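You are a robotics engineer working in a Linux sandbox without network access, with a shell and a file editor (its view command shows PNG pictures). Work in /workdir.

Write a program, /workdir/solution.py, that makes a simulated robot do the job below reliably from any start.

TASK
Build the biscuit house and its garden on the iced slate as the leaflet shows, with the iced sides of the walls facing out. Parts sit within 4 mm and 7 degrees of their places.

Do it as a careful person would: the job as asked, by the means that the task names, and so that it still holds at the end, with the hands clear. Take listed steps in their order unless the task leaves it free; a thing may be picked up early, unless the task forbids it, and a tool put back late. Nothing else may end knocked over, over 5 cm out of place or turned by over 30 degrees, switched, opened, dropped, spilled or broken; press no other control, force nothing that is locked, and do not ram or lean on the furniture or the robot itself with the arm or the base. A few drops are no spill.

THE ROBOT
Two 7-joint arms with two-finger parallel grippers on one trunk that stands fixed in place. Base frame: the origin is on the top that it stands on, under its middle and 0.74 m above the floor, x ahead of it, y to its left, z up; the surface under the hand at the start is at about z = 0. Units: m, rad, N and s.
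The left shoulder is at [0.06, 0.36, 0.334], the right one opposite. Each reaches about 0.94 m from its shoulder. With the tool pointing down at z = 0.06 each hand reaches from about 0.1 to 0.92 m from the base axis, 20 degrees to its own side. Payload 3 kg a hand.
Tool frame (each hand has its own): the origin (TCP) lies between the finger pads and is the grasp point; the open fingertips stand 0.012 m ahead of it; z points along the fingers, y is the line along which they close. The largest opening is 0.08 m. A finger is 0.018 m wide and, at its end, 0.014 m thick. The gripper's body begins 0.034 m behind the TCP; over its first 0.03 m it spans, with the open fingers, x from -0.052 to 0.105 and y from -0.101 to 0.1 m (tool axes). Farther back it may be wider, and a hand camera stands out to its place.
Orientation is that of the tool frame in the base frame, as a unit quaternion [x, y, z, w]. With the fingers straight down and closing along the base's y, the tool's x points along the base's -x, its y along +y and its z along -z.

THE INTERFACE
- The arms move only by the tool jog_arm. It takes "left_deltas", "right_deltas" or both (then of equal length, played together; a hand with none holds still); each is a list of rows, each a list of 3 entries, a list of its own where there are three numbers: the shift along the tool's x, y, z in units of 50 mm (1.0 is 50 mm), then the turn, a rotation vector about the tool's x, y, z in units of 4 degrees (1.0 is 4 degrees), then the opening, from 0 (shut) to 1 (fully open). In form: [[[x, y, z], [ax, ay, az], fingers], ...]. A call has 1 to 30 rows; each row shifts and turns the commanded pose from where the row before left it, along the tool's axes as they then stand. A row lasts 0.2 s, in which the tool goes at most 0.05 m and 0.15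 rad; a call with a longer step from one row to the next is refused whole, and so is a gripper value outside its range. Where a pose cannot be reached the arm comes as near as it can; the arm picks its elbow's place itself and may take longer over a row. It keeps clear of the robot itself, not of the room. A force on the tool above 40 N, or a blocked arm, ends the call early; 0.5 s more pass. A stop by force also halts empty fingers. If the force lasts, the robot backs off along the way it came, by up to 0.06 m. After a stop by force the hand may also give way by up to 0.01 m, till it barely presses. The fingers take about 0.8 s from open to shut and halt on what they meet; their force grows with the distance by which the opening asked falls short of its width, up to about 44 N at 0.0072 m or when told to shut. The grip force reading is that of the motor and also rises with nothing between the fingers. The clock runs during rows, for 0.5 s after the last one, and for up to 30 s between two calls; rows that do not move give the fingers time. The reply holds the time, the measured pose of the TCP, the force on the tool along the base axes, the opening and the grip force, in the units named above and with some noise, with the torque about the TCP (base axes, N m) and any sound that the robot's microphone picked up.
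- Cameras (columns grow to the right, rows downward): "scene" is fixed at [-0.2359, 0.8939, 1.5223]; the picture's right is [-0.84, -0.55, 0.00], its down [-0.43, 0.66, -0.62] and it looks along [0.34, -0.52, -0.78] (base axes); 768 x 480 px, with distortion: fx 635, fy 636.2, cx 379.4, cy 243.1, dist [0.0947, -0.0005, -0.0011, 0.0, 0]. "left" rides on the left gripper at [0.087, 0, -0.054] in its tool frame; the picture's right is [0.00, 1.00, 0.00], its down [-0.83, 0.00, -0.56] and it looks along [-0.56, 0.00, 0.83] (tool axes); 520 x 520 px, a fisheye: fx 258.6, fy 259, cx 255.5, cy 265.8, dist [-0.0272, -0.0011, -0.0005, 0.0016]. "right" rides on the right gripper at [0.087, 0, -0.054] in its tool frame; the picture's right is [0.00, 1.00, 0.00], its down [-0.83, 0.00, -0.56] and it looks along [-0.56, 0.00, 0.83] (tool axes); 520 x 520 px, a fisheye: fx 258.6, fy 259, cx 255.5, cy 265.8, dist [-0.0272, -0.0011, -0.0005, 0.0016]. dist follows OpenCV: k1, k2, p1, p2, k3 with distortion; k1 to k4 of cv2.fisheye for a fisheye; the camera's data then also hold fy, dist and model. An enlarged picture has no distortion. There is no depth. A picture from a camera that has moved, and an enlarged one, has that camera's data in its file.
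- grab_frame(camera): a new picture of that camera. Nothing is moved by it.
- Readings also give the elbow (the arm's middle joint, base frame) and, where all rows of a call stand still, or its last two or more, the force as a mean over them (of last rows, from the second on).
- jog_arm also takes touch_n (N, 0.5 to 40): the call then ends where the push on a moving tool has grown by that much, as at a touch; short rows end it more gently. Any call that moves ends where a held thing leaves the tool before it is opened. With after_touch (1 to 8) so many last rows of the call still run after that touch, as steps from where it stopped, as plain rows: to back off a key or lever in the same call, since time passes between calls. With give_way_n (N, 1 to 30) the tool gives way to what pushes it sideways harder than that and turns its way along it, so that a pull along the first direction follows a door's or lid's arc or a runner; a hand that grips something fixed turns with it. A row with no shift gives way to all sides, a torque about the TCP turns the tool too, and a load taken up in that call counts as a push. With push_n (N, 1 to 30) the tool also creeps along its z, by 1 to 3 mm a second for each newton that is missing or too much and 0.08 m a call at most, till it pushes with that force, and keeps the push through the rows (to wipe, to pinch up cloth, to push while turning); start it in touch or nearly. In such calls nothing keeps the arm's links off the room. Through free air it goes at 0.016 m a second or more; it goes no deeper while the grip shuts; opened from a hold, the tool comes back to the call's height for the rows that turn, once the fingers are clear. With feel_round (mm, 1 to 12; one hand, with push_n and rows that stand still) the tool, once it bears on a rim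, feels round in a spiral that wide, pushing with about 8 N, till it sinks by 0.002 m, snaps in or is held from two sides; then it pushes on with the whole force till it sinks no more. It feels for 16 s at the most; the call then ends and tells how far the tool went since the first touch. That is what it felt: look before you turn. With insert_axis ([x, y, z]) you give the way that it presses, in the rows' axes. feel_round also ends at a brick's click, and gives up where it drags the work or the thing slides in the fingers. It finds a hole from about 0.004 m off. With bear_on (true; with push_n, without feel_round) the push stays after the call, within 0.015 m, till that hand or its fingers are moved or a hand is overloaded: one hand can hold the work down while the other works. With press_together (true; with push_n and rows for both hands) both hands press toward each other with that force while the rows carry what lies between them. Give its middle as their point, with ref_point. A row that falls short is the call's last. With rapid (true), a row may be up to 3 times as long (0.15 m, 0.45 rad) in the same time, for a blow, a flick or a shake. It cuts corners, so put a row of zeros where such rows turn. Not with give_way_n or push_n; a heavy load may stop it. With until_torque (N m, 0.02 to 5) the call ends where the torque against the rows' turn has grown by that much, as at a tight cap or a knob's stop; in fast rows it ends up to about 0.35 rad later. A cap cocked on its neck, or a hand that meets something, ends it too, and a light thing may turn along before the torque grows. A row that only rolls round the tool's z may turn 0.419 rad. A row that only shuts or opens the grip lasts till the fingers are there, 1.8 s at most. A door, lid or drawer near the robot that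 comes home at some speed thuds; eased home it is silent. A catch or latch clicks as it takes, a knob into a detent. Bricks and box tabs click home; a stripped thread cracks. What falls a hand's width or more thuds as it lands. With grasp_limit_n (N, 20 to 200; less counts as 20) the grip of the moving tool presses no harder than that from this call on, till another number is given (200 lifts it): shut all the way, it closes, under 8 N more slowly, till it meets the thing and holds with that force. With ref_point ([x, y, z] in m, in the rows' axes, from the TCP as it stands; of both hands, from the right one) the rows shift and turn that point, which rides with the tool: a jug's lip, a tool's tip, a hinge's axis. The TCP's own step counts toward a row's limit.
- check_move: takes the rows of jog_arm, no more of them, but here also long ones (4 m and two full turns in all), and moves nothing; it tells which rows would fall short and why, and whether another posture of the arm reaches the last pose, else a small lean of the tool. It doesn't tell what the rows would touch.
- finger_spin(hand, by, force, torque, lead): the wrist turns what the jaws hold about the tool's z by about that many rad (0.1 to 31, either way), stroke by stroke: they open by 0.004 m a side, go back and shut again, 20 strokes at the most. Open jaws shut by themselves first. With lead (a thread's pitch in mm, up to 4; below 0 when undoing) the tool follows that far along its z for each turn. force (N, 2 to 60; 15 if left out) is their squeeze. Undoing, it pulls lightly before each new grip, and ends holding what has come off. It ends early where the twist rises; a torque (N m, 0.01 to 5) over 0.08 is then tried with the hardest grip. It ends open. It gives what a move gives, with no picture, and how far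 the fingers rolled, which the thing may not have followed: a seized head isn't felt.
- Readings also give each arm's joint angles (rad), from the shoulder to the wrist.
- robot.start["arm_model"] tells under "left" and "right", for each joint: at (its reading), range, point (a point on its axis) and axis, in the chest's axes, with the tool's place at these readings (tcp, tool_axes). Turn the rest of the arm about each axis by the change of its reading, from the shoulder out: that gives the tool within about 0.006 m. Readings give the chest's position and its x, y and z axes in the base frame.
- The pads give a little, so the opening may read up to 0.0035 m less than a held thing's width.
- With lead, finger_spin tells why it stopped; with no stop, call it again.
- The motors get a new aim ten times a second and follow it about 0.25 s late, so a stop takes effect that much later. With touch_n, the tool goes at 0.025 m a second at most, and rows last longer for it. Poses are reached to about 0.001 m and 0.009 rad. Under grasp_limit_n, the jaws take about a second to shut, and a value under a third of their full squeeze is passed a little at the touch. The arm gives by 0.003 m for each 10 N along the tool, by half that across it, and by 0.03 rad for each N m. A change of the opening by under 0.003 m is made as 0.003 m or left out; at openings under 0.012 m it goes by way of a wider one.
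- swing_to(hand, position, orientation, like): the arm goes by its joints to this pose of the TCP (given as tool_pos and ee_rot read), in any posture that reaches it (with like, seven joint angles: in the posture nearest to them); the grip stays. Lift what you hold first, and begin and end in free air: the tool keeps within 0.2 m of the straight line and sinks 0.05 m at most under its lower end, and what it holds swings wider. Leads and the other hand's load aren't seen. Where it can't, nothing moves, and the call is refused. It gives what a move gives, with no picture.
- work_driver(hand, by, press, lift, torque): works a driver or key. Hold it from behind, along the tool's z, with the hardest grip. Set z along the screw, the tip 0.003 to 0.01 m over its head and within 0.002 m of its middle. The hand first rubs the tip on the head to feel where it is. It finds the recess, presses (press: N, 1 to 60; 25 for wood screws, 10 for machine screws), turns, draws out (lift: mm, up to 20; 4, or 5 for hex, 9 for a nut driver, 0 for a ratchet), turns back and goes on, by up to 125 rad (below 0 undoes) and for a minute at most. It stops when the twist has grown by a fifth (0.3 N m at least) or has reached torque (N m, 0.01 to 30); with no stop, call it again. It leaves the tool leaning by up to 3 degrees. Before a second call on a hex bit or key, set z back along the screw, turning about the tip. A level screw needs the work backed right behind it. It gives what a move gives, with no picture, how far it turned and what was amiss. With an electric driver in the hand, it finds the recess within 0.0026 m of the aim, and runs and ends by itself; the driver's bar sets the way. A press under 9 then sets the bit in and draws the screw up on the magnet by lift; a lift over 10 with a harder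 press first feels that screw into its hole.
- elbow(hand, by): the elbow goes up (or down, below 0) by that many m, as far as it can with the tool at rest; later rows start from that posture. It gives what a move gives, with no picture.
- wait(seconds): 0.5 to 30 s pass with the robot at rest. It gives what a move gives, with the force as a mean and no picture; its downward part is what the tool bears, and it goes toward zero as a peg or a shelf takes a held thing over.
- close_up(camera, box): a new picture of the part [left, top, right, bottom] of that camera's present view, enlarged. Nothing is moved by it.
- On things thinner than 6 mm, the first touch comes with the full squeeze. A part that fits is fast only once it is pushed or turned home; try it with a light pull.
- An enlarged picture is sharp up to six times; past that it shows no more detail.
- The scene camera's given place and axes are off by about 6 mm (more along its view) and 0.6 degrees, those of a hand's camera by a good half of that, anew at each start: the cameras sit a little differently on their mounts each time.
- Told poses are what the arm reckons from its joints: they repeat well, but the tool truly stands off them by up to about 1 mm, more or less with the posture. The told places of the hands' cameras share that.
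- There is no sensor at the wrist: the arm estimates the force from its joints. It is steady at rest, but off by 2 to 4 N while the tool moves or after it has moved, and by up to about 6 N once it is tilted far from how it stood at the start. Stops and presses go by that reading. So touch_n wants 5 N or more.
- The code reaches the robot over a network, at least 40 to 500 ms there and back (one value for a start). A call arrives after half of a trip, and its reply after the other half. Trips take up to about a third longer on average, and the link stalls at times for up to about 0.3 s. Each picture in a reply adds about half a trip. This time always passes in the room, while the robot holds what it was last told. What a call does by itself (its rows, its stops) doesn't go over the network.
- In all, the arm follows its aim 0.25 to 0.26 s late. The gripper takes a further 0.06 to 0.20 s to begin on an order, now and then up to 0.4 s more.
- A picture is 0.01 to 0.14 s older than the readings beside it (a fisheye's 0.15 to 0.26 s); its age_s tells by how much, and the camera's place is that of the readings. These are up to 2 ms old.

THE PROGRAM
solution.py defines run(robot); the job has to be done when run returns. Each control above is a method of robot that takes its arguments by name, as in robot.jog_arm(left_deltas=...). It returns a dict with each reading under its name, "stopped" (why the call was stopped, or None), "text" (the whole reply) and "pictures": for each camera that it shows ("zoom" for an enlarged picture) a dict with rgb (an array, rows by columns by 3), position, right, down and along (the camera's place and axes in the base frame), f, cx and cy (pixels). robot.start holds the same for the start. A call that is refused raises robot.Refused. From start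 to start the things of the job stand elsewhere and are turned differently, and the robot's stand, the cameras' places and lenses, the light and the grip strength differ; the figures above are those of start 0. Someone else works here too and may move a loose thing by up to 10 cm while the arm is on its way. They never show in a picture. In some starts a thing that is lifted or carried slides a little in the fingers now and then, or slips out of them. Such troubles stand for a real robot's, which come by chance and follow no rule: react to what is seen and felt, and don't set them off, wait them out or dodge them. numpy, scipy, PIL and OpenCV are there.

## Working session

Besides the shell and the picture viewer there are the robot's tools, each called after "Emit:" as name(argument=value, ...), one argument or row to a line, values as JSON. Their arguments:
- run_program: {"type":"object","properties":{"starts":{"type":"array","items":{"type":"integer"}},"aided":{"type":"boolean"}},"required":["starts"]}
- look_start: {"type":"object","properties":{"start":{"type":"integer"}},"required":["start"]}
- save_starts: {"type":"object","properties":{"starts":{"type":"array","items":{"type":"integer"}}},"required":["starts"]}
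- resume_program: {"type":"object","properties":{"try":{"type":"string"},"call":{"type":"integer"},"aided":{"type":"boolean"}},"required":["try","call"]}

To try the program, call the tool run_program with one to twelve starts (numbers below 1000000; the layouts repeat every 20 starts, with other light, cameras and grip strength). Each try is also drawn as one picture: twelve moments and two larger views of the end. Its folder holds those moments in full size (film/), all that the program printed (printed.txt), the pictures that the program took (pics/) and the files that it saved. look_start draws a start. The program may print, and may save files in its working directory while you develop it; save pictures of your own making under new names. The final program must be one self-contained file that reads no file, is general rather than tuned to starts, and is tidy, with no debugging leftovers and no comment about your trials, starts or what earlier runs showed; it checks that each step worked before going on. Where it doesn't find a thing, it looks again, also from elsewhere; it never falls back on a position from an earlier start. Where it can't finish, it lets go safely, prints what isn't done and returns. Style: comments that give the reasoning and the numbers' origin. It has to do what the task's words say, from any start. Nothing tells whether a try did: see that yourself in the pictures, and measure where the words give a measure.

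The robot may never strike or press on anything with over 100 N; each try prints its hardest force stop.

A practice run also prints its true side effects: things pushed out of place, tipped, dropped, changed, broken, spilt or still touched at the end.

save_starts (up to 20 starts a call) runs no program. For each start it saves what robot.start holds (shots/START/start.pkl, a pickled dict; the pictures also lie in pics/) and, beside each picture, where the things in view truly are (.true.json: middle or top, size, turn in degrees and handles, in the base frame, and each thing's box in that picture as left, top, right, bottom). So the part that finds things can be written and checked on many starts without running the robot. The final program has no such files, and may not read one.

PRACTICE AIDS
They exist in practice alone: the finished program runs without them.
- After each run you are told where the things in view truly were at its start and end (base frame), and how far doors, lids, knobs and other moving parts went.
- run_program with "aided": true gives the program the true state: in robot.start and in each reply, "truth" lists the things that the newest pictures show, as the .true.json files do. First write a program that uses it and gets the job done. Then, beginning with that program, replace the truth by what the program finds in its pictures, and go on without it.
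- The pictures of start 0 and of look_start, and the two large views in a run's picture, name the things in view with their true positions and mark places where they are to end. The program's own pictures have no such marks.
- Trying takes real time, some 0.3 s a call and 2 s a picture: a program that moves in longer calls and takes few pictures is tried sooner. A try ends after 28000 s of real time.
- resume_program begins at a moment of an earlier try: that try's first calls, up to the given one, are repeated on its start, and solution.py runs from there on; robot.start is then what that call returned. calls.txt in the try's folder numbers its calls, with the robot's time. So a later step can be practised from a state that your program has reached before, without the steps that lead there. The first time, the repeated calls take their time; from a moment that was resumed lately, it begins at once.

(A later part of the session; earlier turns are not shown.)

```bash
cd /workdir; cat src/g_parts.py
```

```text
# ---------------------------------------------------------------- measuring a part

def outline(kind, pose, view):
    """Points, tangents and outward directions of the part's outline in this view, in its own frame."""
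    mesh = kind.mesh
    sight = apply(inv(pose), view.position) - mesh.points
    rim = ((mesh.normals_a * sight).sum(1) > 0) != ((mesh.normals_b * sight).sum(1) > 0)
    return mesh.points[rim], mesh.tangents[rim], (mesh.normals_a + mesh.normals_b)[rim]


def silhouette(kind, pose, view):
    mask = np.zeros(view.rgb.shape[:2], np.uint8)
    corners = view.project(apply(pose, np.concatenate(kind.mesh.faces)))
    corners = np.int32(16 * np.clip(corners, -2000, 2000))
    for face in np.split(corners, np.cumsum([len(f) for f in kind.mesh.faces])[:-1]):
        cv2.fillPoly(mask, [face], 1, shift=4)
    return mask


def match_part(kind, pose, view, reach, solids):
    """Looks for the part's outline within `reach` (m): steps in colour that have its colour inside.
    On a roof it also looks for the piping: bright lines about 2 mm wide."""
    points, tangents, outward = outline(kind, pose, view)
    rim, R, size = len(points), pose[:3, :3].T, view.pixel_size(apply(pose, kind.middle))
    reach = max(1.5, reach / size)
    layers = [np.float32(view.rgb), view.likeness(kind.colours)]
    if kind is ROOF and unit(view.position - pose[:3, 3]) @ pose[:3, 2] > 0.2:
        points, tangents = np.r_[points, ROOF_PIPING[0]], np.r_[tangents, ROOF_PIPING[1]]
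        outward = np.r_[outward, np.cross(ROOF_PIPING[1], Z)]
        fine, broad = (cv2.GaussianBlur(layers[0][..., 2], (0, 0), max(0.5, 0.0005 / size) * k) for k in (1, 3))
        layers.append(fine - broad)
    pixels, normals, offsets, values = profiles(view, np.dstack(layers), apply(pose, points), tangents @ R,
                                                outward @ R, reach)
    own = cv2.blur(values[..., 3], (3, 1))
    inside, outside = np.roll(own, 5, 1), np.roll(own, -5, 1)
    strength = norm(slope(values[..., :3]), axis=2) * inside * (1 - 0.8 * outside) / 2
    strength[rim:] = values[rim:, :, -1] / 3
    seen = view.sees(apply(pose, points), solids)
    seen[:rim] &= sample(silhouette(kind, pose, view), pixels + 2 * normals)[:rim] == 0
    return Matches(view, pose, points[seen], pixels[seen], normals[seen], offsets, strength[seen], reach)


def refine(kind, pose, views, spreads, solids, frame=None):
    """Fits the part's outline in all views; gives its pose and how well they agree with it.
    `spreads` are the shifts and turns to be expected in `frame` (by default at the part's middle)."""
    frame = pose @ shift(*kind.middle) if frame is None else frame
    in_frame, spreads = inv(frame) @ pose, np.array(spreads)
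    six = best_guess([match_part(kind, pose, view, 0.007, solids) for view in views],
                     lambda six: [frame @ nudge(six) @ in_frame] * len(views), spreads)
    for reach in (0.002, 0.0013, 0.001):
        matches = [match_part(kind, frame @ nudge(six) @ in_frame, view, reach, solids) for view in views]
        six = solve(lambda six: np.concatenate([softened(m.misses(frame @ nudge(six) @ in_frame)) for m in matches]),
                    spreads, six)
    pose = frame @ nudge(six) @ in_frame
    return pose, agreement(matches, pose)


def search(kind, poses, shifts, views, solids):
    """Tries each pose at each shift. Gives the best score and pose; a score of 1 means the part's
    colour all along the inside of its outline and nowhere outside."""
    scores, counts = np.zeros((len(poses), len(shifts))), np.zeros((len(poses), 1))
    for view in views:
        middle = apply(poses[0], kind.middle)
        size = view.pixel_size(middle)
        image = cv2.GaussianBlur(view.likeness(kind.colours), (0, 0), max(0.7, 0.001 / size))
        moves = (view.project(middle + shifts) - view.project(middle))[:, None]
        for i, pose in enumerate(poses):
            edge = outline(kind, pose, view)
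            points, tangents, outward = (a[::len(a) // 50 + 1] @ pose[:3, :3].T for a in edge)
            pixels, normals = edge_normals(view, points + pose[:3, 3], tangents, outward)
            seen = view.is_open(pixels) & ~solids.hide(view.position, points + pose[:3, 3])
            pixels, across = pixels[seen] + moves, max(1.5, 0.002 / size) * normals[seen]
            scores[i] += (sample(image, pixels - across) - sample(image, pixels + across)).sum(1)
            counts[i] += seen.sum()
    scores /= np.maximum(counts, 20)
    i, j = np.unravel_index(scores.argmax(), scores.shape)
    return scores[i, j], shift(*shifts[j]) @ poses[i]


def lattice(*axes):
    return np.stack(np.meshgrid(*axes), -1).reshape(-1, 3)


def disc(middle, radius):
    return middle + radius * np.array([X, Y, -X, -Y])


def steps(half, step):
    return np.arange(-half, half + step / 2, step)


def quality(kind, pose, agreed, views, solids):
    """0.4 to 0.7 for a part where it is, under 0.3 for any other fit."""
    return agreed * search(kind, [pose], np.zeros((1, 3)), views, solids)[0]


# ---------------------------------------------------------------- finding things on the bench

def evidence(views, colours, height, known=()):
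    """How well all views agree that these colours lie at this height over each spot of the bench.
    A view counts by the number of its pixels there, and not where it shows a known part."""
    total = weights = 0.0
    for view in views:
        unexplained = 1 - sum((silhouette(part.kind, part.pose, view) for part in known), np.uint8(0)).clip(0, 1)
        image = np.dstack(np.broadcast_arrays(view.likeness(colours), np.float32(unexplained)))
        values, seen = from_above(view, image, height)
        weight = seen * values[..., 1] * (view.lens.focal[0] / ((BENCH - view.position) ** 2).sum(2)) ** 2
        total, weights = total + weight * np.log(0.15 + 0.85 * values[..., 0]), weights + weight
    return np.where(weights > 1, (np.exp(total / np.maximum(weights, 1)) - 0.15) / 0.85, 0)


def likely_spots(kind, image, area, count):
    """The poses at which the part's footprint fits that evidence best."""
    def pattern(x, y):
        distance = kind.solids.distance(np.dstack([x, y, 0 * x + kind.slice]))
        inside, ring = distance < 0.0005, (distance > 0.004) & (distance < 0.010)
        return inside / inside.sum() - ring / ring.sum()

    turns = [0.0] if len(kind.turns) > 2 else np.radians(np.arange(0, 180, 4))
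    scores, yaws = match_pattern(image, pattern, turns, kind.radius + 0.012)
    scores[~area], spots = 0, []
    while len(spots) < count and scores.max() > 0.1:
        spots.append(best_spot(scores, yaws))
        scores[kind.solids.at(spots[-1]).distance(BENCH + kind.slice * Z) < 0.012] = 0
    return spots


def slightly_turned(kind, pose):
    degrees = [0] if kind.is_round else [0, -15, 15, 30] if kind in STARS else [0, -3, 3, -6, 6]
    return [pose @ turn(radians(angle) * Z) for angle in degrees]


def stances_at(kind, spot, at_step):
    """The ways the part may rest at a spot, as lists of poses: upright first; then, for a loose
    part, lying on its side or (a star) leaning on a board's edge."""
    upright = slightly_turned(kind, raised(spot, kind.rest))
    if not kind.is_loose or kind in STARS and not at_step:
        return [upright]
    if kind.is_round:
        lying = shift(z=kind.mesh.points[:, 0].max()) @ ALONG_X @ shift(*-kind.middle)
        return [upright, [spot @ turn(yaw * Z) @ lying for yaw in around(12)]]
    leaning = [spot @ turn(a * Z) @ shift(z=0.005) @ turn(0.35 * Y) @ turn(-a * Z) for a in around(6)]
    return [upright, [pose for lean in leaning for pose in slightly_turned(kind, lean)]]


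def examine(kind, stances, views, solids):
    """The best fit of this kind of part near any of these stances, as (quality, pose)."""
    middle = apply(stances[0][0], kind.slice * Z)
    views = sorted((v for v in views if v.sees(middle[None])[0]), key=lambda v: v.pixel_size(middle))[:5]
    solids = solids.near(middle, 0.15)
    shifts = lattice(steps(0.009, 0.003), steps(0.009, 0.003), [0])
    best = 0.0, stances[0][0]
    for rank, poses in enumerate(stances if views else []):
        score, pose = search(kind, poses, shifts, views, solids + kind.rack.at(poses[0]))
        for _ in range(0 if kind.is_loose else 2):      # a long part's spot may be far off along it
            score, pose = search(kind, slightly_turned(kind, pose), shifts, views, solids + kind.rack.at(pose))
        if score > max(0.12, 0.8 * best[0]):
            lift, tilt = (0.0005, 0.02) if pose[2, 2] > 0.999 else (0.005, 0.2)
            pose, agreed = refine(kind, pose, views, [0.005, 0.005, lift, tilt, tilt, 0.1], solids + kind.rack.at(pose))
            rating = quality(kind, pose, agreed, views, solids + kind.rack.at(pose)) * (0.9 if rank else 1)
            best = max(best, (rating, pose), key=lambda fit: fit[0])
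    return best


def decoration(part, views, solids):
    """The shares of icing and of red on a biscuit's front (first row) and back."""
    x, z = np.meshgrid(steps(0.03, 0.001), np.arange(0.014, 0.046, 0.001))
    shares = []
    for side in (-1, 1):
        points = apply(part.pose, np.c_[x.ravel(), np.full(x.size, side * 0.004), z.ravel()])
        totals = np.array([0, 0, 100.0])
        for view in views:
            facing = unit(view.position - part.middle) @ part.pose[:3, 1] * side
            if facing > 0.15:
                pixels = view.project(points[view.sees(points, solids)])
                weight = facing * (0.001 / view.pixel_size(part.middle)) ** 2
                totals += weight * np.array([sample(view.likeness("sugar"), pixels).sum(),
                                             sample(view.likeness("red"), pixels).sum(), len(pixels)])
        shares.append(totals[:2] / totals[2])
    return np.array(shares)


def find_boards(views):
    """The two boards that the parts come on, by their paler wood."""
    def pattern(x, y):
        inside = within(x, y, BOARD_HALF) & ~within(x, y, BOARD_HALF, -0.015)
        band = within(x, y, BOARD_HALF, 0.015) & ~within(x, y, BOARD_HALF)
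        return inside / inside.sum() - band / band.sum()

    paler = evidence(views, "board", BOARD_TOP) - evidence(views, "table", BOARD_TOP)
    scores, yaws = match_pattern(paler, pattern, np.radians(np.arange(0, 180, 1.5)), 0.215)
    return [best_spot(np.where(side * BENCH[..., 1] > 0, scores, -1), yaws) for side in (1, -1)]


def find_table_edges(views, boards):
    """The y at which the table's wood ends, going outwards from the left and from the right board."""
    xs, ys = BENCH[:, 0, 0], BENCH[0, :, 1]
    is_wood = np.median(evidence(views, "table board wafer biscuit", 0.0)[(0.15 < xs) & (xs < 0.5)], 0) > 0.25
    return [side * np.min(side * ys[~is_wood & (side * (ys - board[1, 3]) > BOARD_HALF[1] + 0.03)], initial=0.66)
            for side, board in zip((1, -1), boards)]


# ---------------------------------------------------------------- what stands where

class Part:
    def __init__(self, kind, pose):
        self.kind, self.pose = kind, pose
        self.place = None       # set once it sits at its place on the slate

    @property
    def middle(self):
        return apply(self.pose, self.kind.middle)

    @property
    def solids(self):
        return self.kind.solids.at(self.pose)

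    @property
    def is_upright(self):
        return self.pose[2, 2] > math.cos(radians(4))

    def rest_at(self, pose, floor):
        """Takes a measured pose. A tilt of a few degrees is noise or play in a rack, and so are a few
        millimetres between it and the floor. A round part's own turn means nothing: one that lies
        gets a level y axis, to be gripped along it."""
        self.pose = pose
        if self.is_upright:
            self.pose = planar(*self.middle, yaw_of(pose)) @ shift(*-self.kind.middle)
        elif self.kind.is_round:
            self.pose = pose @ turn(math.atan2(pose[2, 1], pose[2, 0]) * Z)
        over = apply(self.pose, self.kind.mesh.points)[:, 2].min() - floor
        for height in (0.0, self.kind.rest):
            if abs(over - height) < 0.003:
                self.pose = raised(self.pose, height - over)
                break


def furniture(far, right):
    """The fixed things round the bench, measured from the boards' far edge and the table's right one."""
    return union([
        box((-1, 1), (-1, -0.009), (0, 0.109)), box((-1, 1), (-1, -0.07), (0, 0.28)),     # counter, things on it
        box((0.20, 1), (-1, 0.17), (0, 2)),                                               # wall
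        box((0, 1), (-1, 0), (0.54, 2)), box((0.06, 1), (-1, -0.05), (0.42, 2)),          # shelves, brackets
        box((0.045, 0.25), (0.10, 0.32), (0, 0.045)),                                     # cloth
        box((0.010, 0.25), (0.32, 0.62), (0, 0.085)),                                     # basket
        box((0, 0.1), (0.62, 1.07), (0, 0.305)).at(shift(0.035) @ turn(radians(31) * Y))  # leaflet
    ]).at(shift(far, right))


class Scene:
    """All that is known to stand on and round the bench."""

    def __init__(self, arms):
        # The arms' columns are 0.085 in radius, and the robot keeps its hands 0.025 away from them.
        self.columns = MAST + union(post(0.108, (0, 0.4)).at(shift(*arm.kinematics.shoulder[:2])) for arm in arms)
        self.slate, self.boards, self.racks, self.parts = None, [], Solids(), []
        self.dead_ends = []     # the poses that an arm has failed to reach, each with that arm
        self.area = np.ones(BENCH.shape[:2], bool)
        # Until the bench has been seen, the hands stay high and away from its far side and its right.
        self.room = union([box((0, 1.2), 1.2, (-0.1, 0.13)), box((0.58, 1.2), 1.2, (0, 0.27)),
                           box(1.2, (-1.2, -0.54), (0, 0.28)), box((0.65, 1.2), (-1.2, -0.30), (0, 2)),
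                           box((0.45, 1.2), (-1.2, -0.50), (0.54, 2))])

    def read_bench(self, views):
        self.boards = find_boards(views)
        left, right = find_table_edges(views, self.boards)
        self.room = furniture(max(board[0, 3] for board in self.boards) + BOARD_HALF[0], right)
        self.area = ((self.room + self.columns.grown(-0.02)).distance(BENCH + 0.02 * Z) > 0) & (BENCH[..., 1] < left)
        self.room += box(1.2, 1.2, (-0.1, 0))

    def set_slate(self, pose):
        """What is built moves with the slate."""
        for part in self.parts:
            if part.place:
                part.pose = pose @ inv(self.slate) @ part.pose
        self.slate = pose

    def solids(self, without=None):
        """Everything but the part in a hand and the one given."""
        return union([self.room, self.racks] + [box(*BOARD_HALF, (0, BOARD_TOP)).at(b) for b in self.boards]
                     + ([] if self.slate is None else [SLATE_SOLIDS.at(self.slate)]) + [self.part_solids(without)])

    def part_solids(self, without=None):
        return union(part.solids for part in self.parts if part is not without)

    def trunk(self):
        """The stick, once it stands in its socket."""
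        return next((part for part in self.parts if part.place and part.kind is STICK), None)

    def floor(self, point):
        """The height of table, board or icing under a point."""
        tops = [BOARD_TOP for board in self.boards if within(*apply(inv(board), point)[:2], BOARD_HALF)]
        return max(tops + [ICING_TOP * within(*apply(inv(self.slate), point)[:2], ICING_HALF)])

    def lay(self, part, pose):
        part.rest_at(pose, self.floor(apply(pose, part.kind.middle)))

    def free_spots(self, part):
        """Level spots on the bench with the most room round them, where both hands work at ease."""
        solids, spots = self.solids(without=part), []
        for point in lattice(np.arange(0.27, 0.47, 0.02), np.arange(-0.42, 0.43, 0.02), [0.0]):
            floors = {self.floor(p) for p in disc(point, part.kind.radius + 0.015)}
            point[2] = max(floors)
            low, high = solids.above(point[2] + 0.002).distance(point + np.outer([0.004, 0.06], Z))
            if len(floors) == 1 and point[2] < ICING_TOP and low > part.kind.radius + 0.015:
                spots.append((min(low, 0.07) + min(high, 0.15), tuple(point)))
        best = []
        for _, point in sorted(spots, reverse=True):
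            if all(math.dist(point, other) > 0.07 for other in best):
                best.append(point)
        return best

    def likely_stances(self, kinds, views):
        """Where the colours seen on the bench suggest these parts, as (kind, stances)."""
        maps = {}
        for kind in dict.fromkeys(kinds):
            key = kind.colours, kind.slice + kind.rest + (BOARD_TOP / 2 if kind.is_loose else BOARD_TOP)
            if key not in maps:
                maps[key] = evidence(views, *key, [p for p in self.parts if p.kind.colours == kind.colours])
            # Any dark speck resembles the thin stick, while nothing else is as green as a star.
            count = sum(k.colours == kind.colours for k in kinds) + (15 if kind is STICK else 1 if kind in STARS else 3)
            for spot in likely_spots(kind, maps[key], self.area, count):
                at_step = len({self.floor(p) for p in disc(spot[:3, 3], kind.radius + 0.006)}) > 1
                yield kind, stances_at(kind, raised(spot, self.floor(spot[:3, 3])), at_step)

    def find(self, kinds, candidates, views, least):
        """Adds as many of these parts as it finds with at least this quality; a kind may come twice.
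        The best fits choose first, so that no wall is taken for a piece of a gable, nor a small
        star for a large one."""
        taken = self.part_solids()
        fits = [(*examine(kind, stances, views, taken), kind) for kind, stances in candidates if kind in kinds]
        found, missing = [], list(kinds)
        for rating, pose, kind in sorted(fits, key=lambda fit: -fit[0]):
            part = Part(kind, pose)
            is_new = kind in missing and self.part_solids(self.trunk()).distance(part.middle) > 0.003
            note("fit", kind.name, round(rating, 2), pose[:3, 3].round(4), is_new and rating > least)
            if is_new and rating > least:
                self.lay(part, pose)
                found.append(part)
                missing.remove(kind)
                self.parts.append(part)
                if self.floor(part.middle) == BOARD_TOP and part.is_upright:
                    self.racks += kind.rack.at(part.pose)
        return found
```

```bash
cd /workdir; cat src/j_looking.py src/i_grasps.py
```

```text
# ---------------------------------------------------------------- looking

SLATE_CORNERS = lattice([-SLATE_HALF[0], SLATE_HALF[0]], [-SLATE_HALF[1], SLATE_HALF[1]], [0, ICING_TOP])
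# The directions from which the left hand surveys its half of the bench; the right one mirrors them:
# target x and y, heading and pitch in degrees, distance.
OVERVIEW = (0.33, 0.0, -30, 78, 0.42)
BENCH_VIEWS = [(0.42, 0.27, 0, 58, 0.34), (0.36, 0.30, 90, 68, 0.36), (0.28, 0.40, -175, 72, 0.36),
               (0.38, 0.38, -80, 72, 0.36)]
GOOD_FIT, POOR_FIT = 0.33, 0.2      # see quality()
# What to expect of the slate in a view, given another one: each posture has its own error.
BETWEEN_POSTURES = [0.002, 0.002, 0.001, radians(0.15), radians(0.15), radians(0.3)]
# The pads fix a part along the line on which they close; it may slide and swivel between them.
IN_THE_FINGERS = [0.003, 0.001, 0.002, 0.02, 0.1, 0.04]


def alike(kind):
    """Until their icing has been looked at, the two gables are alike."""
    return DOOR_GABLE if kind is WINDOW_GABLE else kind


def slate_rims(slate):
    """The piped rims of grooves and sockets, which hide the foot of a part."""
    return SLATE_SOLIDS.at(slate).only(slice(1, None))


def fit_held(kind, pose, pads, own, watched, slate, solids, looseness=1.0):
    """Fits a held part and the slate together, in the holding hand's view and the other one's.
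    `slate` is as the other hand sees it. Gives the poses of both as the holding arm reckons, and
    how well the views agree with the part's."""
    spreads = np.array(BETWEEN_POSTURES + IN_THE_FINGERS)
    if kind in STARS:
        spreads[11] = 0.15
    elif kind.colours == "biscuit":     # gripped by its faces, it lies flat on the pads
        spreads[[9, 11]] = 0.004
    spreads[6:] *= looseness
    in_pads, hiding = inv(pads) @ pose, solids + slate_rims(slate)

    def poses(numbers):
        S, P = slate @ nudge(numbers[:6]), pads @ nudge(numbers[6:]) @ in_pads
        return S, P, slate @ inv(S) @ P

    def match(numbers, reach):
        S, P, seen = poses(numbers)
        return [match_slate(own, S, reach, solids + kind.solids.at(P)), match_part(kind, P, own, reach, hiding),
                match_part(kind, seen, watched, reach, hiding)]

    offset = inv(slate) @ fit_slate(own, slate, solids + kind.solids.at(pose))[0]
    numbers = np.r_[offset[:3, 3], rotvec_of(offset), np.zeros(6)]
    numbers[6:] = best_guess(match(numbers, 0.007)[1:], lambda six: poses(np.r_[numbers[:6], six])[1:], spreads[6:])
    for reach in (0.002, 0.0013, 0.001):
        matches = match(numbers, reach)
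        numbers = solve(lambda u: np.concatenate([softened(m.misses(T)) for m, T in zip(matches, poses(u))]),
                        spreads, numbers)
    S, P, seen = poses(numbers)
    note("  held", [(len(m.points), float(round(agreement([m], T), 2))) for m, T in zip(matches, (S, P, seen))],
         (numbers * np.array([1000] * 3 + [57.3] * 3 + [1000] * 3 + [57.3] * 3)).round(1).tolist())
    return S, P, (agreement(matches[1:2], P) + agreement(matches[2:], seen)) / 2


class Lookout:
    """Takes the pictures that tell where things are, and keeps the scene up to date."""

    def __init__(self, arms, pilot):
        self.arms, self.pilot, self.scene = arms, pilot, pilot.scene
        self.is_watched = False

    def aim(self, arm, target, heading, pitch, distance):
        """Brings the camera to see the target from about this direction (in degrees)."""
        choices = [(abs(turned) / 60 + steeper / 12 + 12 * farther,
                    viewpoint(arm, target, radians(heading + turned), radians(pitch + steeper), distance + farther))
                   for turned in (0, 15, -15, 30, -30, 60, -60) for steeper in (0, 8, 16) for farther in (0, 0.05)]
        arm.open_wide()
        if not self.pilot.go_to_one_of(arm, choices):
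            return False
        arm.rest()
        return True

    def overview(self, arm):
        x, y, heading, pitch, distance = OVERVIEW
        if not self.aim(arm, np.array([x, y, 0]), heading * arm.side, pitch, distance):
            raise Trouble("the %s hand can't get over the bench" % arm.hand)
        return arm.snap()

    def bench_views(self, arm, turned=0):
        views = []
        for x, y, heading, pitch, distance in BENCH_VIEWS:
            target = np.array([x, y * arm.side, 0])
            if self.aim(arm, target, (heading + turned) * arm.side, pitch, distance):
                views += [arm.snap(), arm.snap(disc(target, 0.17))]
        return views

    def calibrate(self, arm):
        """Calibrates the arm's camera on the slate; gives its views of the bench. Where the
        close views don't agree, the slate was moved in between, and it starts anew."""
        for _ in range(3):
            wide = self.overview(arm)
            slate = spot_slate(wide)
            close = [arm.snap(disc(slate[:3, 3], 0.15)) for heading in (-130, -40, 50)
                     if self.aim(arm, slate[:3, 3], heading * arm.side, 76, 0.33)]
            views = [wide] + self.bench_views(arm)
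            slate = calibrate(arm.eye, close + views[:1] + views[1::2], slate)
            agreed = [agreement([match_slate(view, slate, 0.0015, Solids())], slate) for view in close]
            note("calibrated", arm.hand, np.round(agreed, 2), slate[:3, 3].round(4), round(math.degrees(yaw_of(slate)), 2))
            if len(agreed) > 1 and min(agreed) > 0.4:
                arm.eye.white, self.scene.slate = white_of(close, slate), slate
                return views
        raise Trouble("the slate was not found")

    def free_arms(self):
        return [arm for arm in self.arms if not arm.load]

    def survey(self, places, views=None):
        """Finds the boards and the parts for these places anew: where they were before, anywhere
        on the bench, fallen into their places, and at last in pictures from other sides."""
        scene = self.scene
        views = views or [view for arm in self.free_arms() for view in self.bench_views(arm)]
        scene.read_bench(views)
        before = [part for part in scene.parts if not part.place]
        scene.parts = [part for part in scene.parts if part.place]
        missing, found = [alike(place.kind) for place in places], []

        def look(least, candidates=None):
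            for part in scene.find(missing, candidates or scene.likely_stances(missing, views), views, least):
                missing.remove(part.kind)
                found.append(part)

        if before:
            look(GOOD_FIT, [(alike(part.kind), [slightly_turned(part.kind, part.pose)]) for part in before])
        look(GOOD_FIT)
        look(0.8 * GOOD_FIT)
        if missing:
            views = views + [view for arm in self.free_arms() for view in self.bench_views(arm, 45)]
            look(0.8 * GOOD_FIT)
            look(POOR_FIT, [(alike(p.kind), [slightly_turned(p.kind, scene.slate @ p.pose)]) for p in places[:3]])
            look(POOR_FIT)
        redness = {part: self.face_out(part, views) for part in found if part.kind in (DOOR_GABLE, WALL)}
        gables = sorted((part for part in redness if part.kind is DOOR_GABLE), key=redness.get)
        wanted = [place.kind for place in places]
        if WINDOW_GABLE in wanted and gables and (DOOR_GABLE not in wanted or redness[gables[0]] < 0.05):
            gables[0].kind = WINDOW_GABLE

    def face_out(self, part, views):
        """Turns a biscuit's frame so that the icing is on its -y side; gives the share of red there."""
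        solids = self.scene.part_solids(part)
        shares = decoration(part, views, solids)
        for side in (1, -1):
            arm = max(self.free_arms(), key=lambda arm: arm.side * part.middle[1])
            if np.ptp(shares.sum(1)) < 0.04 and self.aim(arm, part.middle, math.degrees(yaw_of(part.pose)) + 90 * side,
                                                         50, 0.26):
                views = views + [arm.snap(disc(part.middle, 0.08))]
                shares = decoration(part, views, solids)
        note("icing", part.kind.name, shares.round(2).tolist())
        if shares[1].sum() > shares[0].sum():
            part.pose = part.pose @ turn(pi * Z)
        return shares[:, 1].max()

    def confirm(self, arm, part):
        """Measures a part from just above its grasp; tells whether it is still there."""
        kind = part.kind
        view = arm.snap(apply(part.pose, kind.mesh.points))
        solids = self.scene.part_solids(part) + kind.rack.at(part.pose)
        pose = search(kind, slightly_turned(kind, part.pose), lattice(steps(0.004, 0.002), steps(0.004, 0.002), [0]),
                      [view], solids)[1]
        tilt = 0.02 if part.is_upright else 0.1
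        pose, agreed = refine(kind, pose, [view], [0.002, 0.002, 0.0005, tilt, tilt, 0.1], solids)
        rating = quality(kind, pose, agreed, [view], solids)
        note(" confirm", kind.name, round(rating, 2), round(agreed, 2), show(inv(part.pose) @ pose))
        keep("confirm", kind, pose, [view], solids)
        if rating > POOR_FIT:
            self.scene.lay(part, pose)
        return rating > POOR_FIT

    def post_watcher(self, arm, goal, postures):
        """Brings the other hand's camera to where it sees a part at its goal, and the slate,
        from another side than the holding hand's camera does."""
        watcher, target = arm.other, goal.middle
        tool = arm.kinematics.forward(postures[-1])[0][0]
        own_sight = unit(target - (tool @ arm.eye.mount)[:3, 3])
        hiding = self.scene.part_solids() + self.scene.room.above(0.03) + arm.bodies(postures[-1]) + MAST
        skin = apply(goal.pose, goal.kind.skin)
        rim = apply(self.scene.slate, slate_edges(Z)[0][::8])
        choices = []
        for heading, pitch, distance in itertools.product(around(18), (22, 30, 40, 52), (0.32, 0.40, 0.50, 0.62)):
            pose = viewpoint(watcher, target, heading, radians(pitch), distance)
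            camera = (pose @ watcher.eye.mount)[:3, 3]
            across = norm(np.cross(own_sight, unit(target - camera)))
            seen = (1 - hiding.hide(camera, skin).mean()) * (1 - hiding.hide(camera, rim).mean())
            cramped = 10 * max(0, 0.2 - pose[0, 3])         # beside the mast
            choices.append((5 * (1 - seen * across) + 3 * distance + abs(pitch - 30) / 100 + cramped, pose))
        watcher.open_wide()
        self.is_watched = self.pilot.go_to_one_of(watcher, choices, union(arm.bodies(joints) for joints in postures))
        note(" watcher", self.is_watched, show(inv(shift(*target)) @ shift(*watcher.pose[:3, 3])))
        watcher.rest()

    def both_views(self, arm, part):
        """The hand's own view and the watcher's, with the slate as the watcher sees it. Where the
        other hand has found no place to watch from, the own camera stands in for it."""
        scene, watcher = self.scene, arm.other if self.is_watched else arm
        watched = watcher.snap(np.r_[apply(scene.slate, SLATE_CORNERS), apply(part.pose, part.kind.skin)])
        slate, agreed = fit_slate(watched, scene.slate, scene.part_solids(part) + part.solids)
        note("  slate", round(agreed, 2), show(inv(scene.slate) @ slate))
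        if agreed < 0.35:
            keep("lost", part.kind, scene.slate, [watched], scene.part_solids(part) + part.solids)
            raise Trouble("the slate is not where it was")
        return arm.snap(), watched, slate

    def gauge(self, arm, is_known=True):
        """Measures where the part sits in the fingers, and where the slate is as this arm reckons.
        Gives both views, brought into line with that. Near its place much of the part is hidden,
        so a grasp that is known already gives way only to a fit that is clearly better."""
        part, kind = arm.load, arm.load.kind
        part.pose, pads = arm.pose @ inv(arm.grasp), arm.pose @ shift(z=PAD_MIDDLE)
        own, watched, seen_slate = self.both_views(arm, part)
        solids = self.scene.part_solids()

        def fit(guess, looseness, best=(None, None, -1)):
            new = fit_held(kind, guess, pads, own, watched, seen_slate, solids, looseness)
            return new if new[2] > best[2] + 0.07 else best

        best = fit(part.pose, 0.25 if is_known else 1)
        if is_known and best[2] < 0.85:
            best = fit(part.pose, 1, best)
        if best[2] < 0.65:
            # It may have slid, swivelled between the pads or, as a star, turned round its axis.
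            poses = [pads @ turn(radians(a) * Y) @ inv(pads) @ part.pose @ turn(radians(b) * Z)
                     for a in range(-30, 31, 6) for b in ((-15, 0, 15, 30) if kind in STARS else (0,))]
            shifts = lattice(steps(0.009, 0.003), [0], np.arange(-0.006, 0.016, 0.003)) @ pads[:3, :3].T
            best = fit(search(kind, poses, shifts, [own, watched], solids + slate_rims(seen_slate))[1], 1, best)
        slate, pose, agreed = best
        if agreed < 0.5 and arm.squeeze < PINCH_FORCE / 3:
            arm.lose()
        watched.told = slate @ inv(seen_slate) @ watched.told
        keep("gauge", kind, pose, [own, watched], solids + slate_rims(slate))
        self.scene.set_slate(slate)
        if agreed > 0.3:
            part.pose, arm.grasp = pose, inv(pose) @ arm.pose
        return [own, watched]

    def remeasure(self, part, place, views):
        """Fits a part at its place; tells whether it is there. Much of it is hidden there, so the fit
        starts from what the place allows: in a slot, a part can only lean."""
        kind, solids = part.kind, self.scene.part_solids(part) + slate_rims(self.scene.slate)
        seat = min((self.scene.slate @ place.pose @ turn(angle * Z) for angle in kind.turns),
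                   key=lambda pose: apart(pose, part.pose)[1])
        spreads = [0.001, 0.0005, 0.0007, 0.04, 0.02, 0.01] if place.is_slot else [0.0015, 0.0015, 0.001, 0.02, 0.02, 0.08]
        pose, agreed = refine(kind, seat, views, spreads, solids, frame=seat @ shift(z=0.005))
        if agreed < 0.8:
            loose = refine(kind, part.pose, views, [0.005] * 3 + [0.1, 0.1, 0.25], solids)
            note("  loose", round(agreed, 2), round(loose[1], 2), show(inv(seat) @ loose[0]))
            pose, agreed = loose if loose[1] > agreed + 0.15 else (pose, agreed)
        note(" remeasure", kind.name, round(agreed, 2), show(inv(seat) @ pose))
        keep("remeasure%d" % (1000 * place.pose[0, 3]), kind, pose, views, solids)
        if agreed > 0.4:
            part.pose = pose
        return agreed > 0.4

    def inspect(self, arm, part, place):
        """Measures a part that this hand has just let go of; tells whether it is there."""
        own, watched, slate = self.both_views(arm, part)
        watched.told = self.scene.slate @ inv(slate) @ watched.told
        return self.remeasure(part, place, [own, watched])

    def slate_views(self):
        """Close views of the slate from several sides, all brought into line with its pose in the
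        scene. If they don't show it where it was, it is looked for from above."""
        scene, arms = self.scene, self.free_arms()
        for _ in range(3):
            fits, corners = [], apply(scene.slate, np.r_[SLATE_CORNERS, SLATE_CORNERS * [0.8, 0.8, 8]])
            for arm, heading in itertools.product(arms, (-130, -40, 30)[:4 - len(arms)]):
                if self.aim(arm, apply(scene.slate, 0.04 * Z), heading * arm.side, 52, 0.33):
                    view = arm.snap(corners)
                    fits.append((view, *fit_slate(view, scene.slate, scene.part_solids())))
            note(" slate views", [round(fit[2], 2) for fit in fits])
            fits = [fit for fit in fits if fit[2] > 0.5]
            if len(fits) > 1:
                scene.set_slate(planar(*np.mean([fit[1][:2, 3] for fit in fits], 0), 0, yaw_of(fits[0][1])))
                for view, slate, _ in fits:
                    view.told = scene.slate @ inv(slate) @ view.told
                return [fit[0] for fit in fits]
            view = self.overview(arms[0])
            scene.set_slate(spot_slate(view))
            scene.set_slate(fit_slate(view, scene.slate, scene.part_solids())[0])
        raise Trouble("the slate was not found")

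# ---------------------------------------------------------------- choosing a grasp

APPROACH = 0.06         # the hand looks at a part from so far above its grasp
FINGER_ROOMS = (0.005, 0.0), (0.003, 1.0)   # between an open pad and the part on the way to it, and its cost
RELEASE_ROOM = 0.004    # the same, after letting go


def backed_off(tool, distance):
    """The tool lifted as steeply as it can be without moving along the line on which it closes."""
    return shift(*distance * unit(Z - tool[2, 1] * tool[:3, 1])) @ tool


def fingertip_depth(tool):
    """How far the lowest corner of a fingertip lies under the middle of the pads."""
    return -(PAD_END - PAD_MIDDLE) * tool[2, 2] + 0.009 * abs(tool[2, 0])


def slant_cost(tool):
    return 0.75 * math.acos(np.clip(-tool[2, 2], -1, 1)) ** 2 + 0.5 * tool[2, 1] ** 2


def grasps(part):
    """The tool's poses in the part's frame, each with the width there and a cost for its slant."""
    kind, lies = part.kind, part.pose[2, 2] < 0.7
    floor = apply(part.pose, kind.mesh.points)[:, 2].min()
    for heading, point, width, cost in kind.grips:
        for lean in np.radians(np.arange(-110, 120, 10)) if lies else kind.leans:
            pads = shift(*point) @ tool_down(heading, lean)
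            if not lies:    # a slanting fingertip reaches lower by its corner, so the grasp moves up
                pads = raised(pads, fingertip_depth(pads) - (PAD_END - PAD_MIDDLE))
            pads = part.pose @ pads
            if pads[2, 2] < -0.5 and abs(pads[2, 1]) < 0.3:
                pads = backed_off(pads, max(0, floor + 0.002 - pads[2, 3] + fingertip_depth(pads)))
                yield inv(part.pose) @ pads @ shift(z=-PAD_MIDDLE), width, cost + slant_cost(pads)


def crowding(tools, gap, solids, own=Solids()):
    """What it costs to have the hand at these poses among the solids; infinite if it would touch.
    `own` is the part that lies between the fingers."""
    solids, cost = solids.near(tools[-1][:3, 3], 0.22), 0.0
    for skin, things, least, wanted in ((finger_skin(round(gap, 3)), solids, 0.001, 0.005),
                                        (BODY_SKIN, solids + own, 0.003, 0.015)):
        gaps = np.min([things.distances(apply(tool, skin)).min(1) for tool in tools], 0) - least
        if gaps.min() < 0:
            return np.inf
        cost += shortfall(gaps, wanted).sum()
    return cost


def column(scene, arm, tools, solids):
    """The cost and the postures for going down through these poses from above. It costs more where
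    this arm has failed before, and on the other arm's side of the bench, since that one has to make way."""
    cost = max(0.0, -arm.side * tools[-1][1, 3] - 0.1) + sum(
        3 for failed, end in scene.dead_ends for tool in tools
        if failed is arm and is_within(apart(tool, end), (0.015, radians(18))))
    for extra, height in enumerate((TRAVEL_HEIGHT, LOW_TRAVEL_HEIGHT)):
        top = raised(tools[0], max(0.03, height - tools[0][2, 3]))
        chain = posture_chain(arm, [top] + tools, solids, arm.other.bodies(PARKING[-1]))
        if chain:
            return cost + chain[0] + 0.5 * extra, chain[1]
    return np.inf, None


class Plan:
    """Which arm takes a part how, and its postures, from the top down, at both ends of the move."""

    def __init__(self, arm, grasp, width, opening, taking, putting=None):
        self.arm, self.grasp, self.width, self.opening = arm, grasp, width, opening
        self.taking, self.putting, self.cost = taking, putting, None


def cheapest(choices):
    """The best plan, or None. A choice is a cost with either a plan or further choices, whose costs
    add to it. The cheapest one is always followed up first, so most are never worked out."""
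    heap, order = [(0.0, 0, choices)], itertools.count(1)
    while heap:
        cost, _, choice = heapq.heappop(heap)
        if isinstance(choice, Plan):
            choice.cost = cost
            return choice
        for extra, further in choice:
            if np.isfinite(extra):
                heapq.heappush(heap, (cost + extra, next(order), further))
    return None


def plan_move(scene, arms, part, way, failures=()):
    """The best plan to take the part and bring it along this way (in the base frame), or None.
    For a part that is in a hand already, only the putting down is planned. An arm's grasp that
    has failed before is chosen less readily."""
    solids, fixed, known = scene.solids(without=part) + scene.columns, scene.solids() + MAST, {}

    def once(function, *arguments, key):
        """Turning a round part at its place leads to the same poses again and again."""
        key = function, key[0], (key[1].round(4) + 0).tobytes()
        if key not in known:
            known[key] = function(*arguments)
        return known[key]

    def room_to_take(grasp, width, opening):
        taking = [backed_off(part.pose @ grasp, distance) for distance in (APPROACH, 0.025, 0)]
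        yield crowding(taking[1:], opening, solids, part.solids), room_to_put(arms, grasp, width, opening, taking[::2])

    def room_to_put(arms, grasp, width, opening, taking):
        for angle in part.kind.turns:
            putting = [pose @ turn(angle * Z) @ grasp for pose in way]
            cost = slant_cost(putting[-1]) + once(crowding, [backed_off(putting[-1], 0.025)] + putting[1:],
                                                  width + 2 * RELEASE_ROOM, solids, key=(None, putting[-1]))
            for arm in arms:
                doubt = sum(a is arm and is_within(apart(g, grasp), (0.006, radians(15))) for a, g in failures)
                yield cost + doubt, postures(arm, grasp, width, opening, taking, [putting[0], putting[-1]])

    def postures(arm, grasp, width, opening, taking, putting):
        cost, first = once(column, scene, arm, taking, fixed, key=(arm, taking[-1])) if taking else (0.0, None)
        if np.isfinite(cost):
            extra, second = once(column, scene, arm, putting, fixed, key=(arm, putting[-1]))
            yield cost + extra, Plan(arm, grasp, width, opening, first, second)

    for arm in arms:
        if arm.load is part:
            return cheapest(room_to_put([arm], arm.grasp, arm.gap, None, None))
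    return cheapest((cost + extra, room_to_take(grasp, width, min(width + 2 * room, MAX_GAP)))
                    for grasp, width, cost in grasps(part) for room, extra in FINGER_ROOMS)


def plan_drag(scene, arms, part):
    """For a star that lies where no hand fits round it: a plan to draw it into the open with one
    fingertip on its top, and the shift. The open hand slants so that the rest of it stays clear."""
    solids, fixed = (scene.solids(without=part) + scene.columns).near(part.middle, 0.35), scene.solids() + MAST
    floor, radius = scene.floor(part.middle), part.kind.radius
    low, tall = solids.above(floor + 0.002), fixed.above(0.06)
    slants = []     # each with its lowest corner at the origin
    for heading, lean, tilt in itertools.product(around(36), (30, 40, 50), (-40, -30, -20, -10, 10, 20, 30, 40)):
        slant = tool_down(heading, radians(lean)) @ turn(radians(tilt) * X)
        corners = apply(slant, finger_skin(MAX_GAP))
        slants.append(shift(*-corners[corners[:, 2].argmin()]) @ slant)

    def openness(point):
        """Beyond 0.2 from the arms' columns, 0.11 from other tall things and 0.03 from low ones, a hand is free."""
        return (min(0.2, scene.columns.distance(point + 0.06 * Z)) + min(0.11, tall.distance(point + 0.06 * Z))
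                + 2 * min(0.03, low.distance(point) - radius))

    def touches(step):
        # Pressed ahead of its middle, the star trails behind the fingertip instead of swerving.
        for ahead, aside, cost in ((0.4, 0, 0.0), (0.6, 0, 0.4), (0.6, -0.8, 0.8), (0.6, 0.8, 0.8)):
            spot = part.middle + apply(turn(aside * Z), ahead * radius * unit(step)) + STAR_THICKNESS / 2 * Z
            for tool in shift(*spot) @ slants:
                if solids.distance(apply(tool, COARSE_BODY_SKIN)).min() > 0.003:
                    yield cost + slant_cost(tool), room([raised(tool, APPROACH), tool, shift(*step) @ tool])

    def room(tools):
        yield crowding(tools + [blend(*tools[1:], 0.5)], MAX_GAP, solids), postures(tools)

    def postures(tools):
        for arm in arms:
            cost, chain = column(scene, arm, tools, fixed)
            yield cost, Plan(arm, inv(part.pose) @ tools[1], None, MAX_GAP, chain)

    def gain(step):
        line = part.middle + np.outer(np.linspace(0, 1, 12), step)
        gaps = low.distance(line)
        is_free = gaps.min() >= min(gaps[0], radius) and {scene.floor(point) for point in line} == {floor}
        return is_free * (openness(line[-1]) - openness(line[0]) - 0.1 * norm(step))

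    ways = [step for length in (0.03, 0.06, 0.10, 0.15)
            for step in sorted((length * level(heading) for heading in around(24)), key=gain)[-2:]]
    for step in sorted(ways, key=gain, reverse=True):
        if gain(step) > 0.01 and (plan := cheapest(touches(step))):
            return plan, step
    return None, None
```

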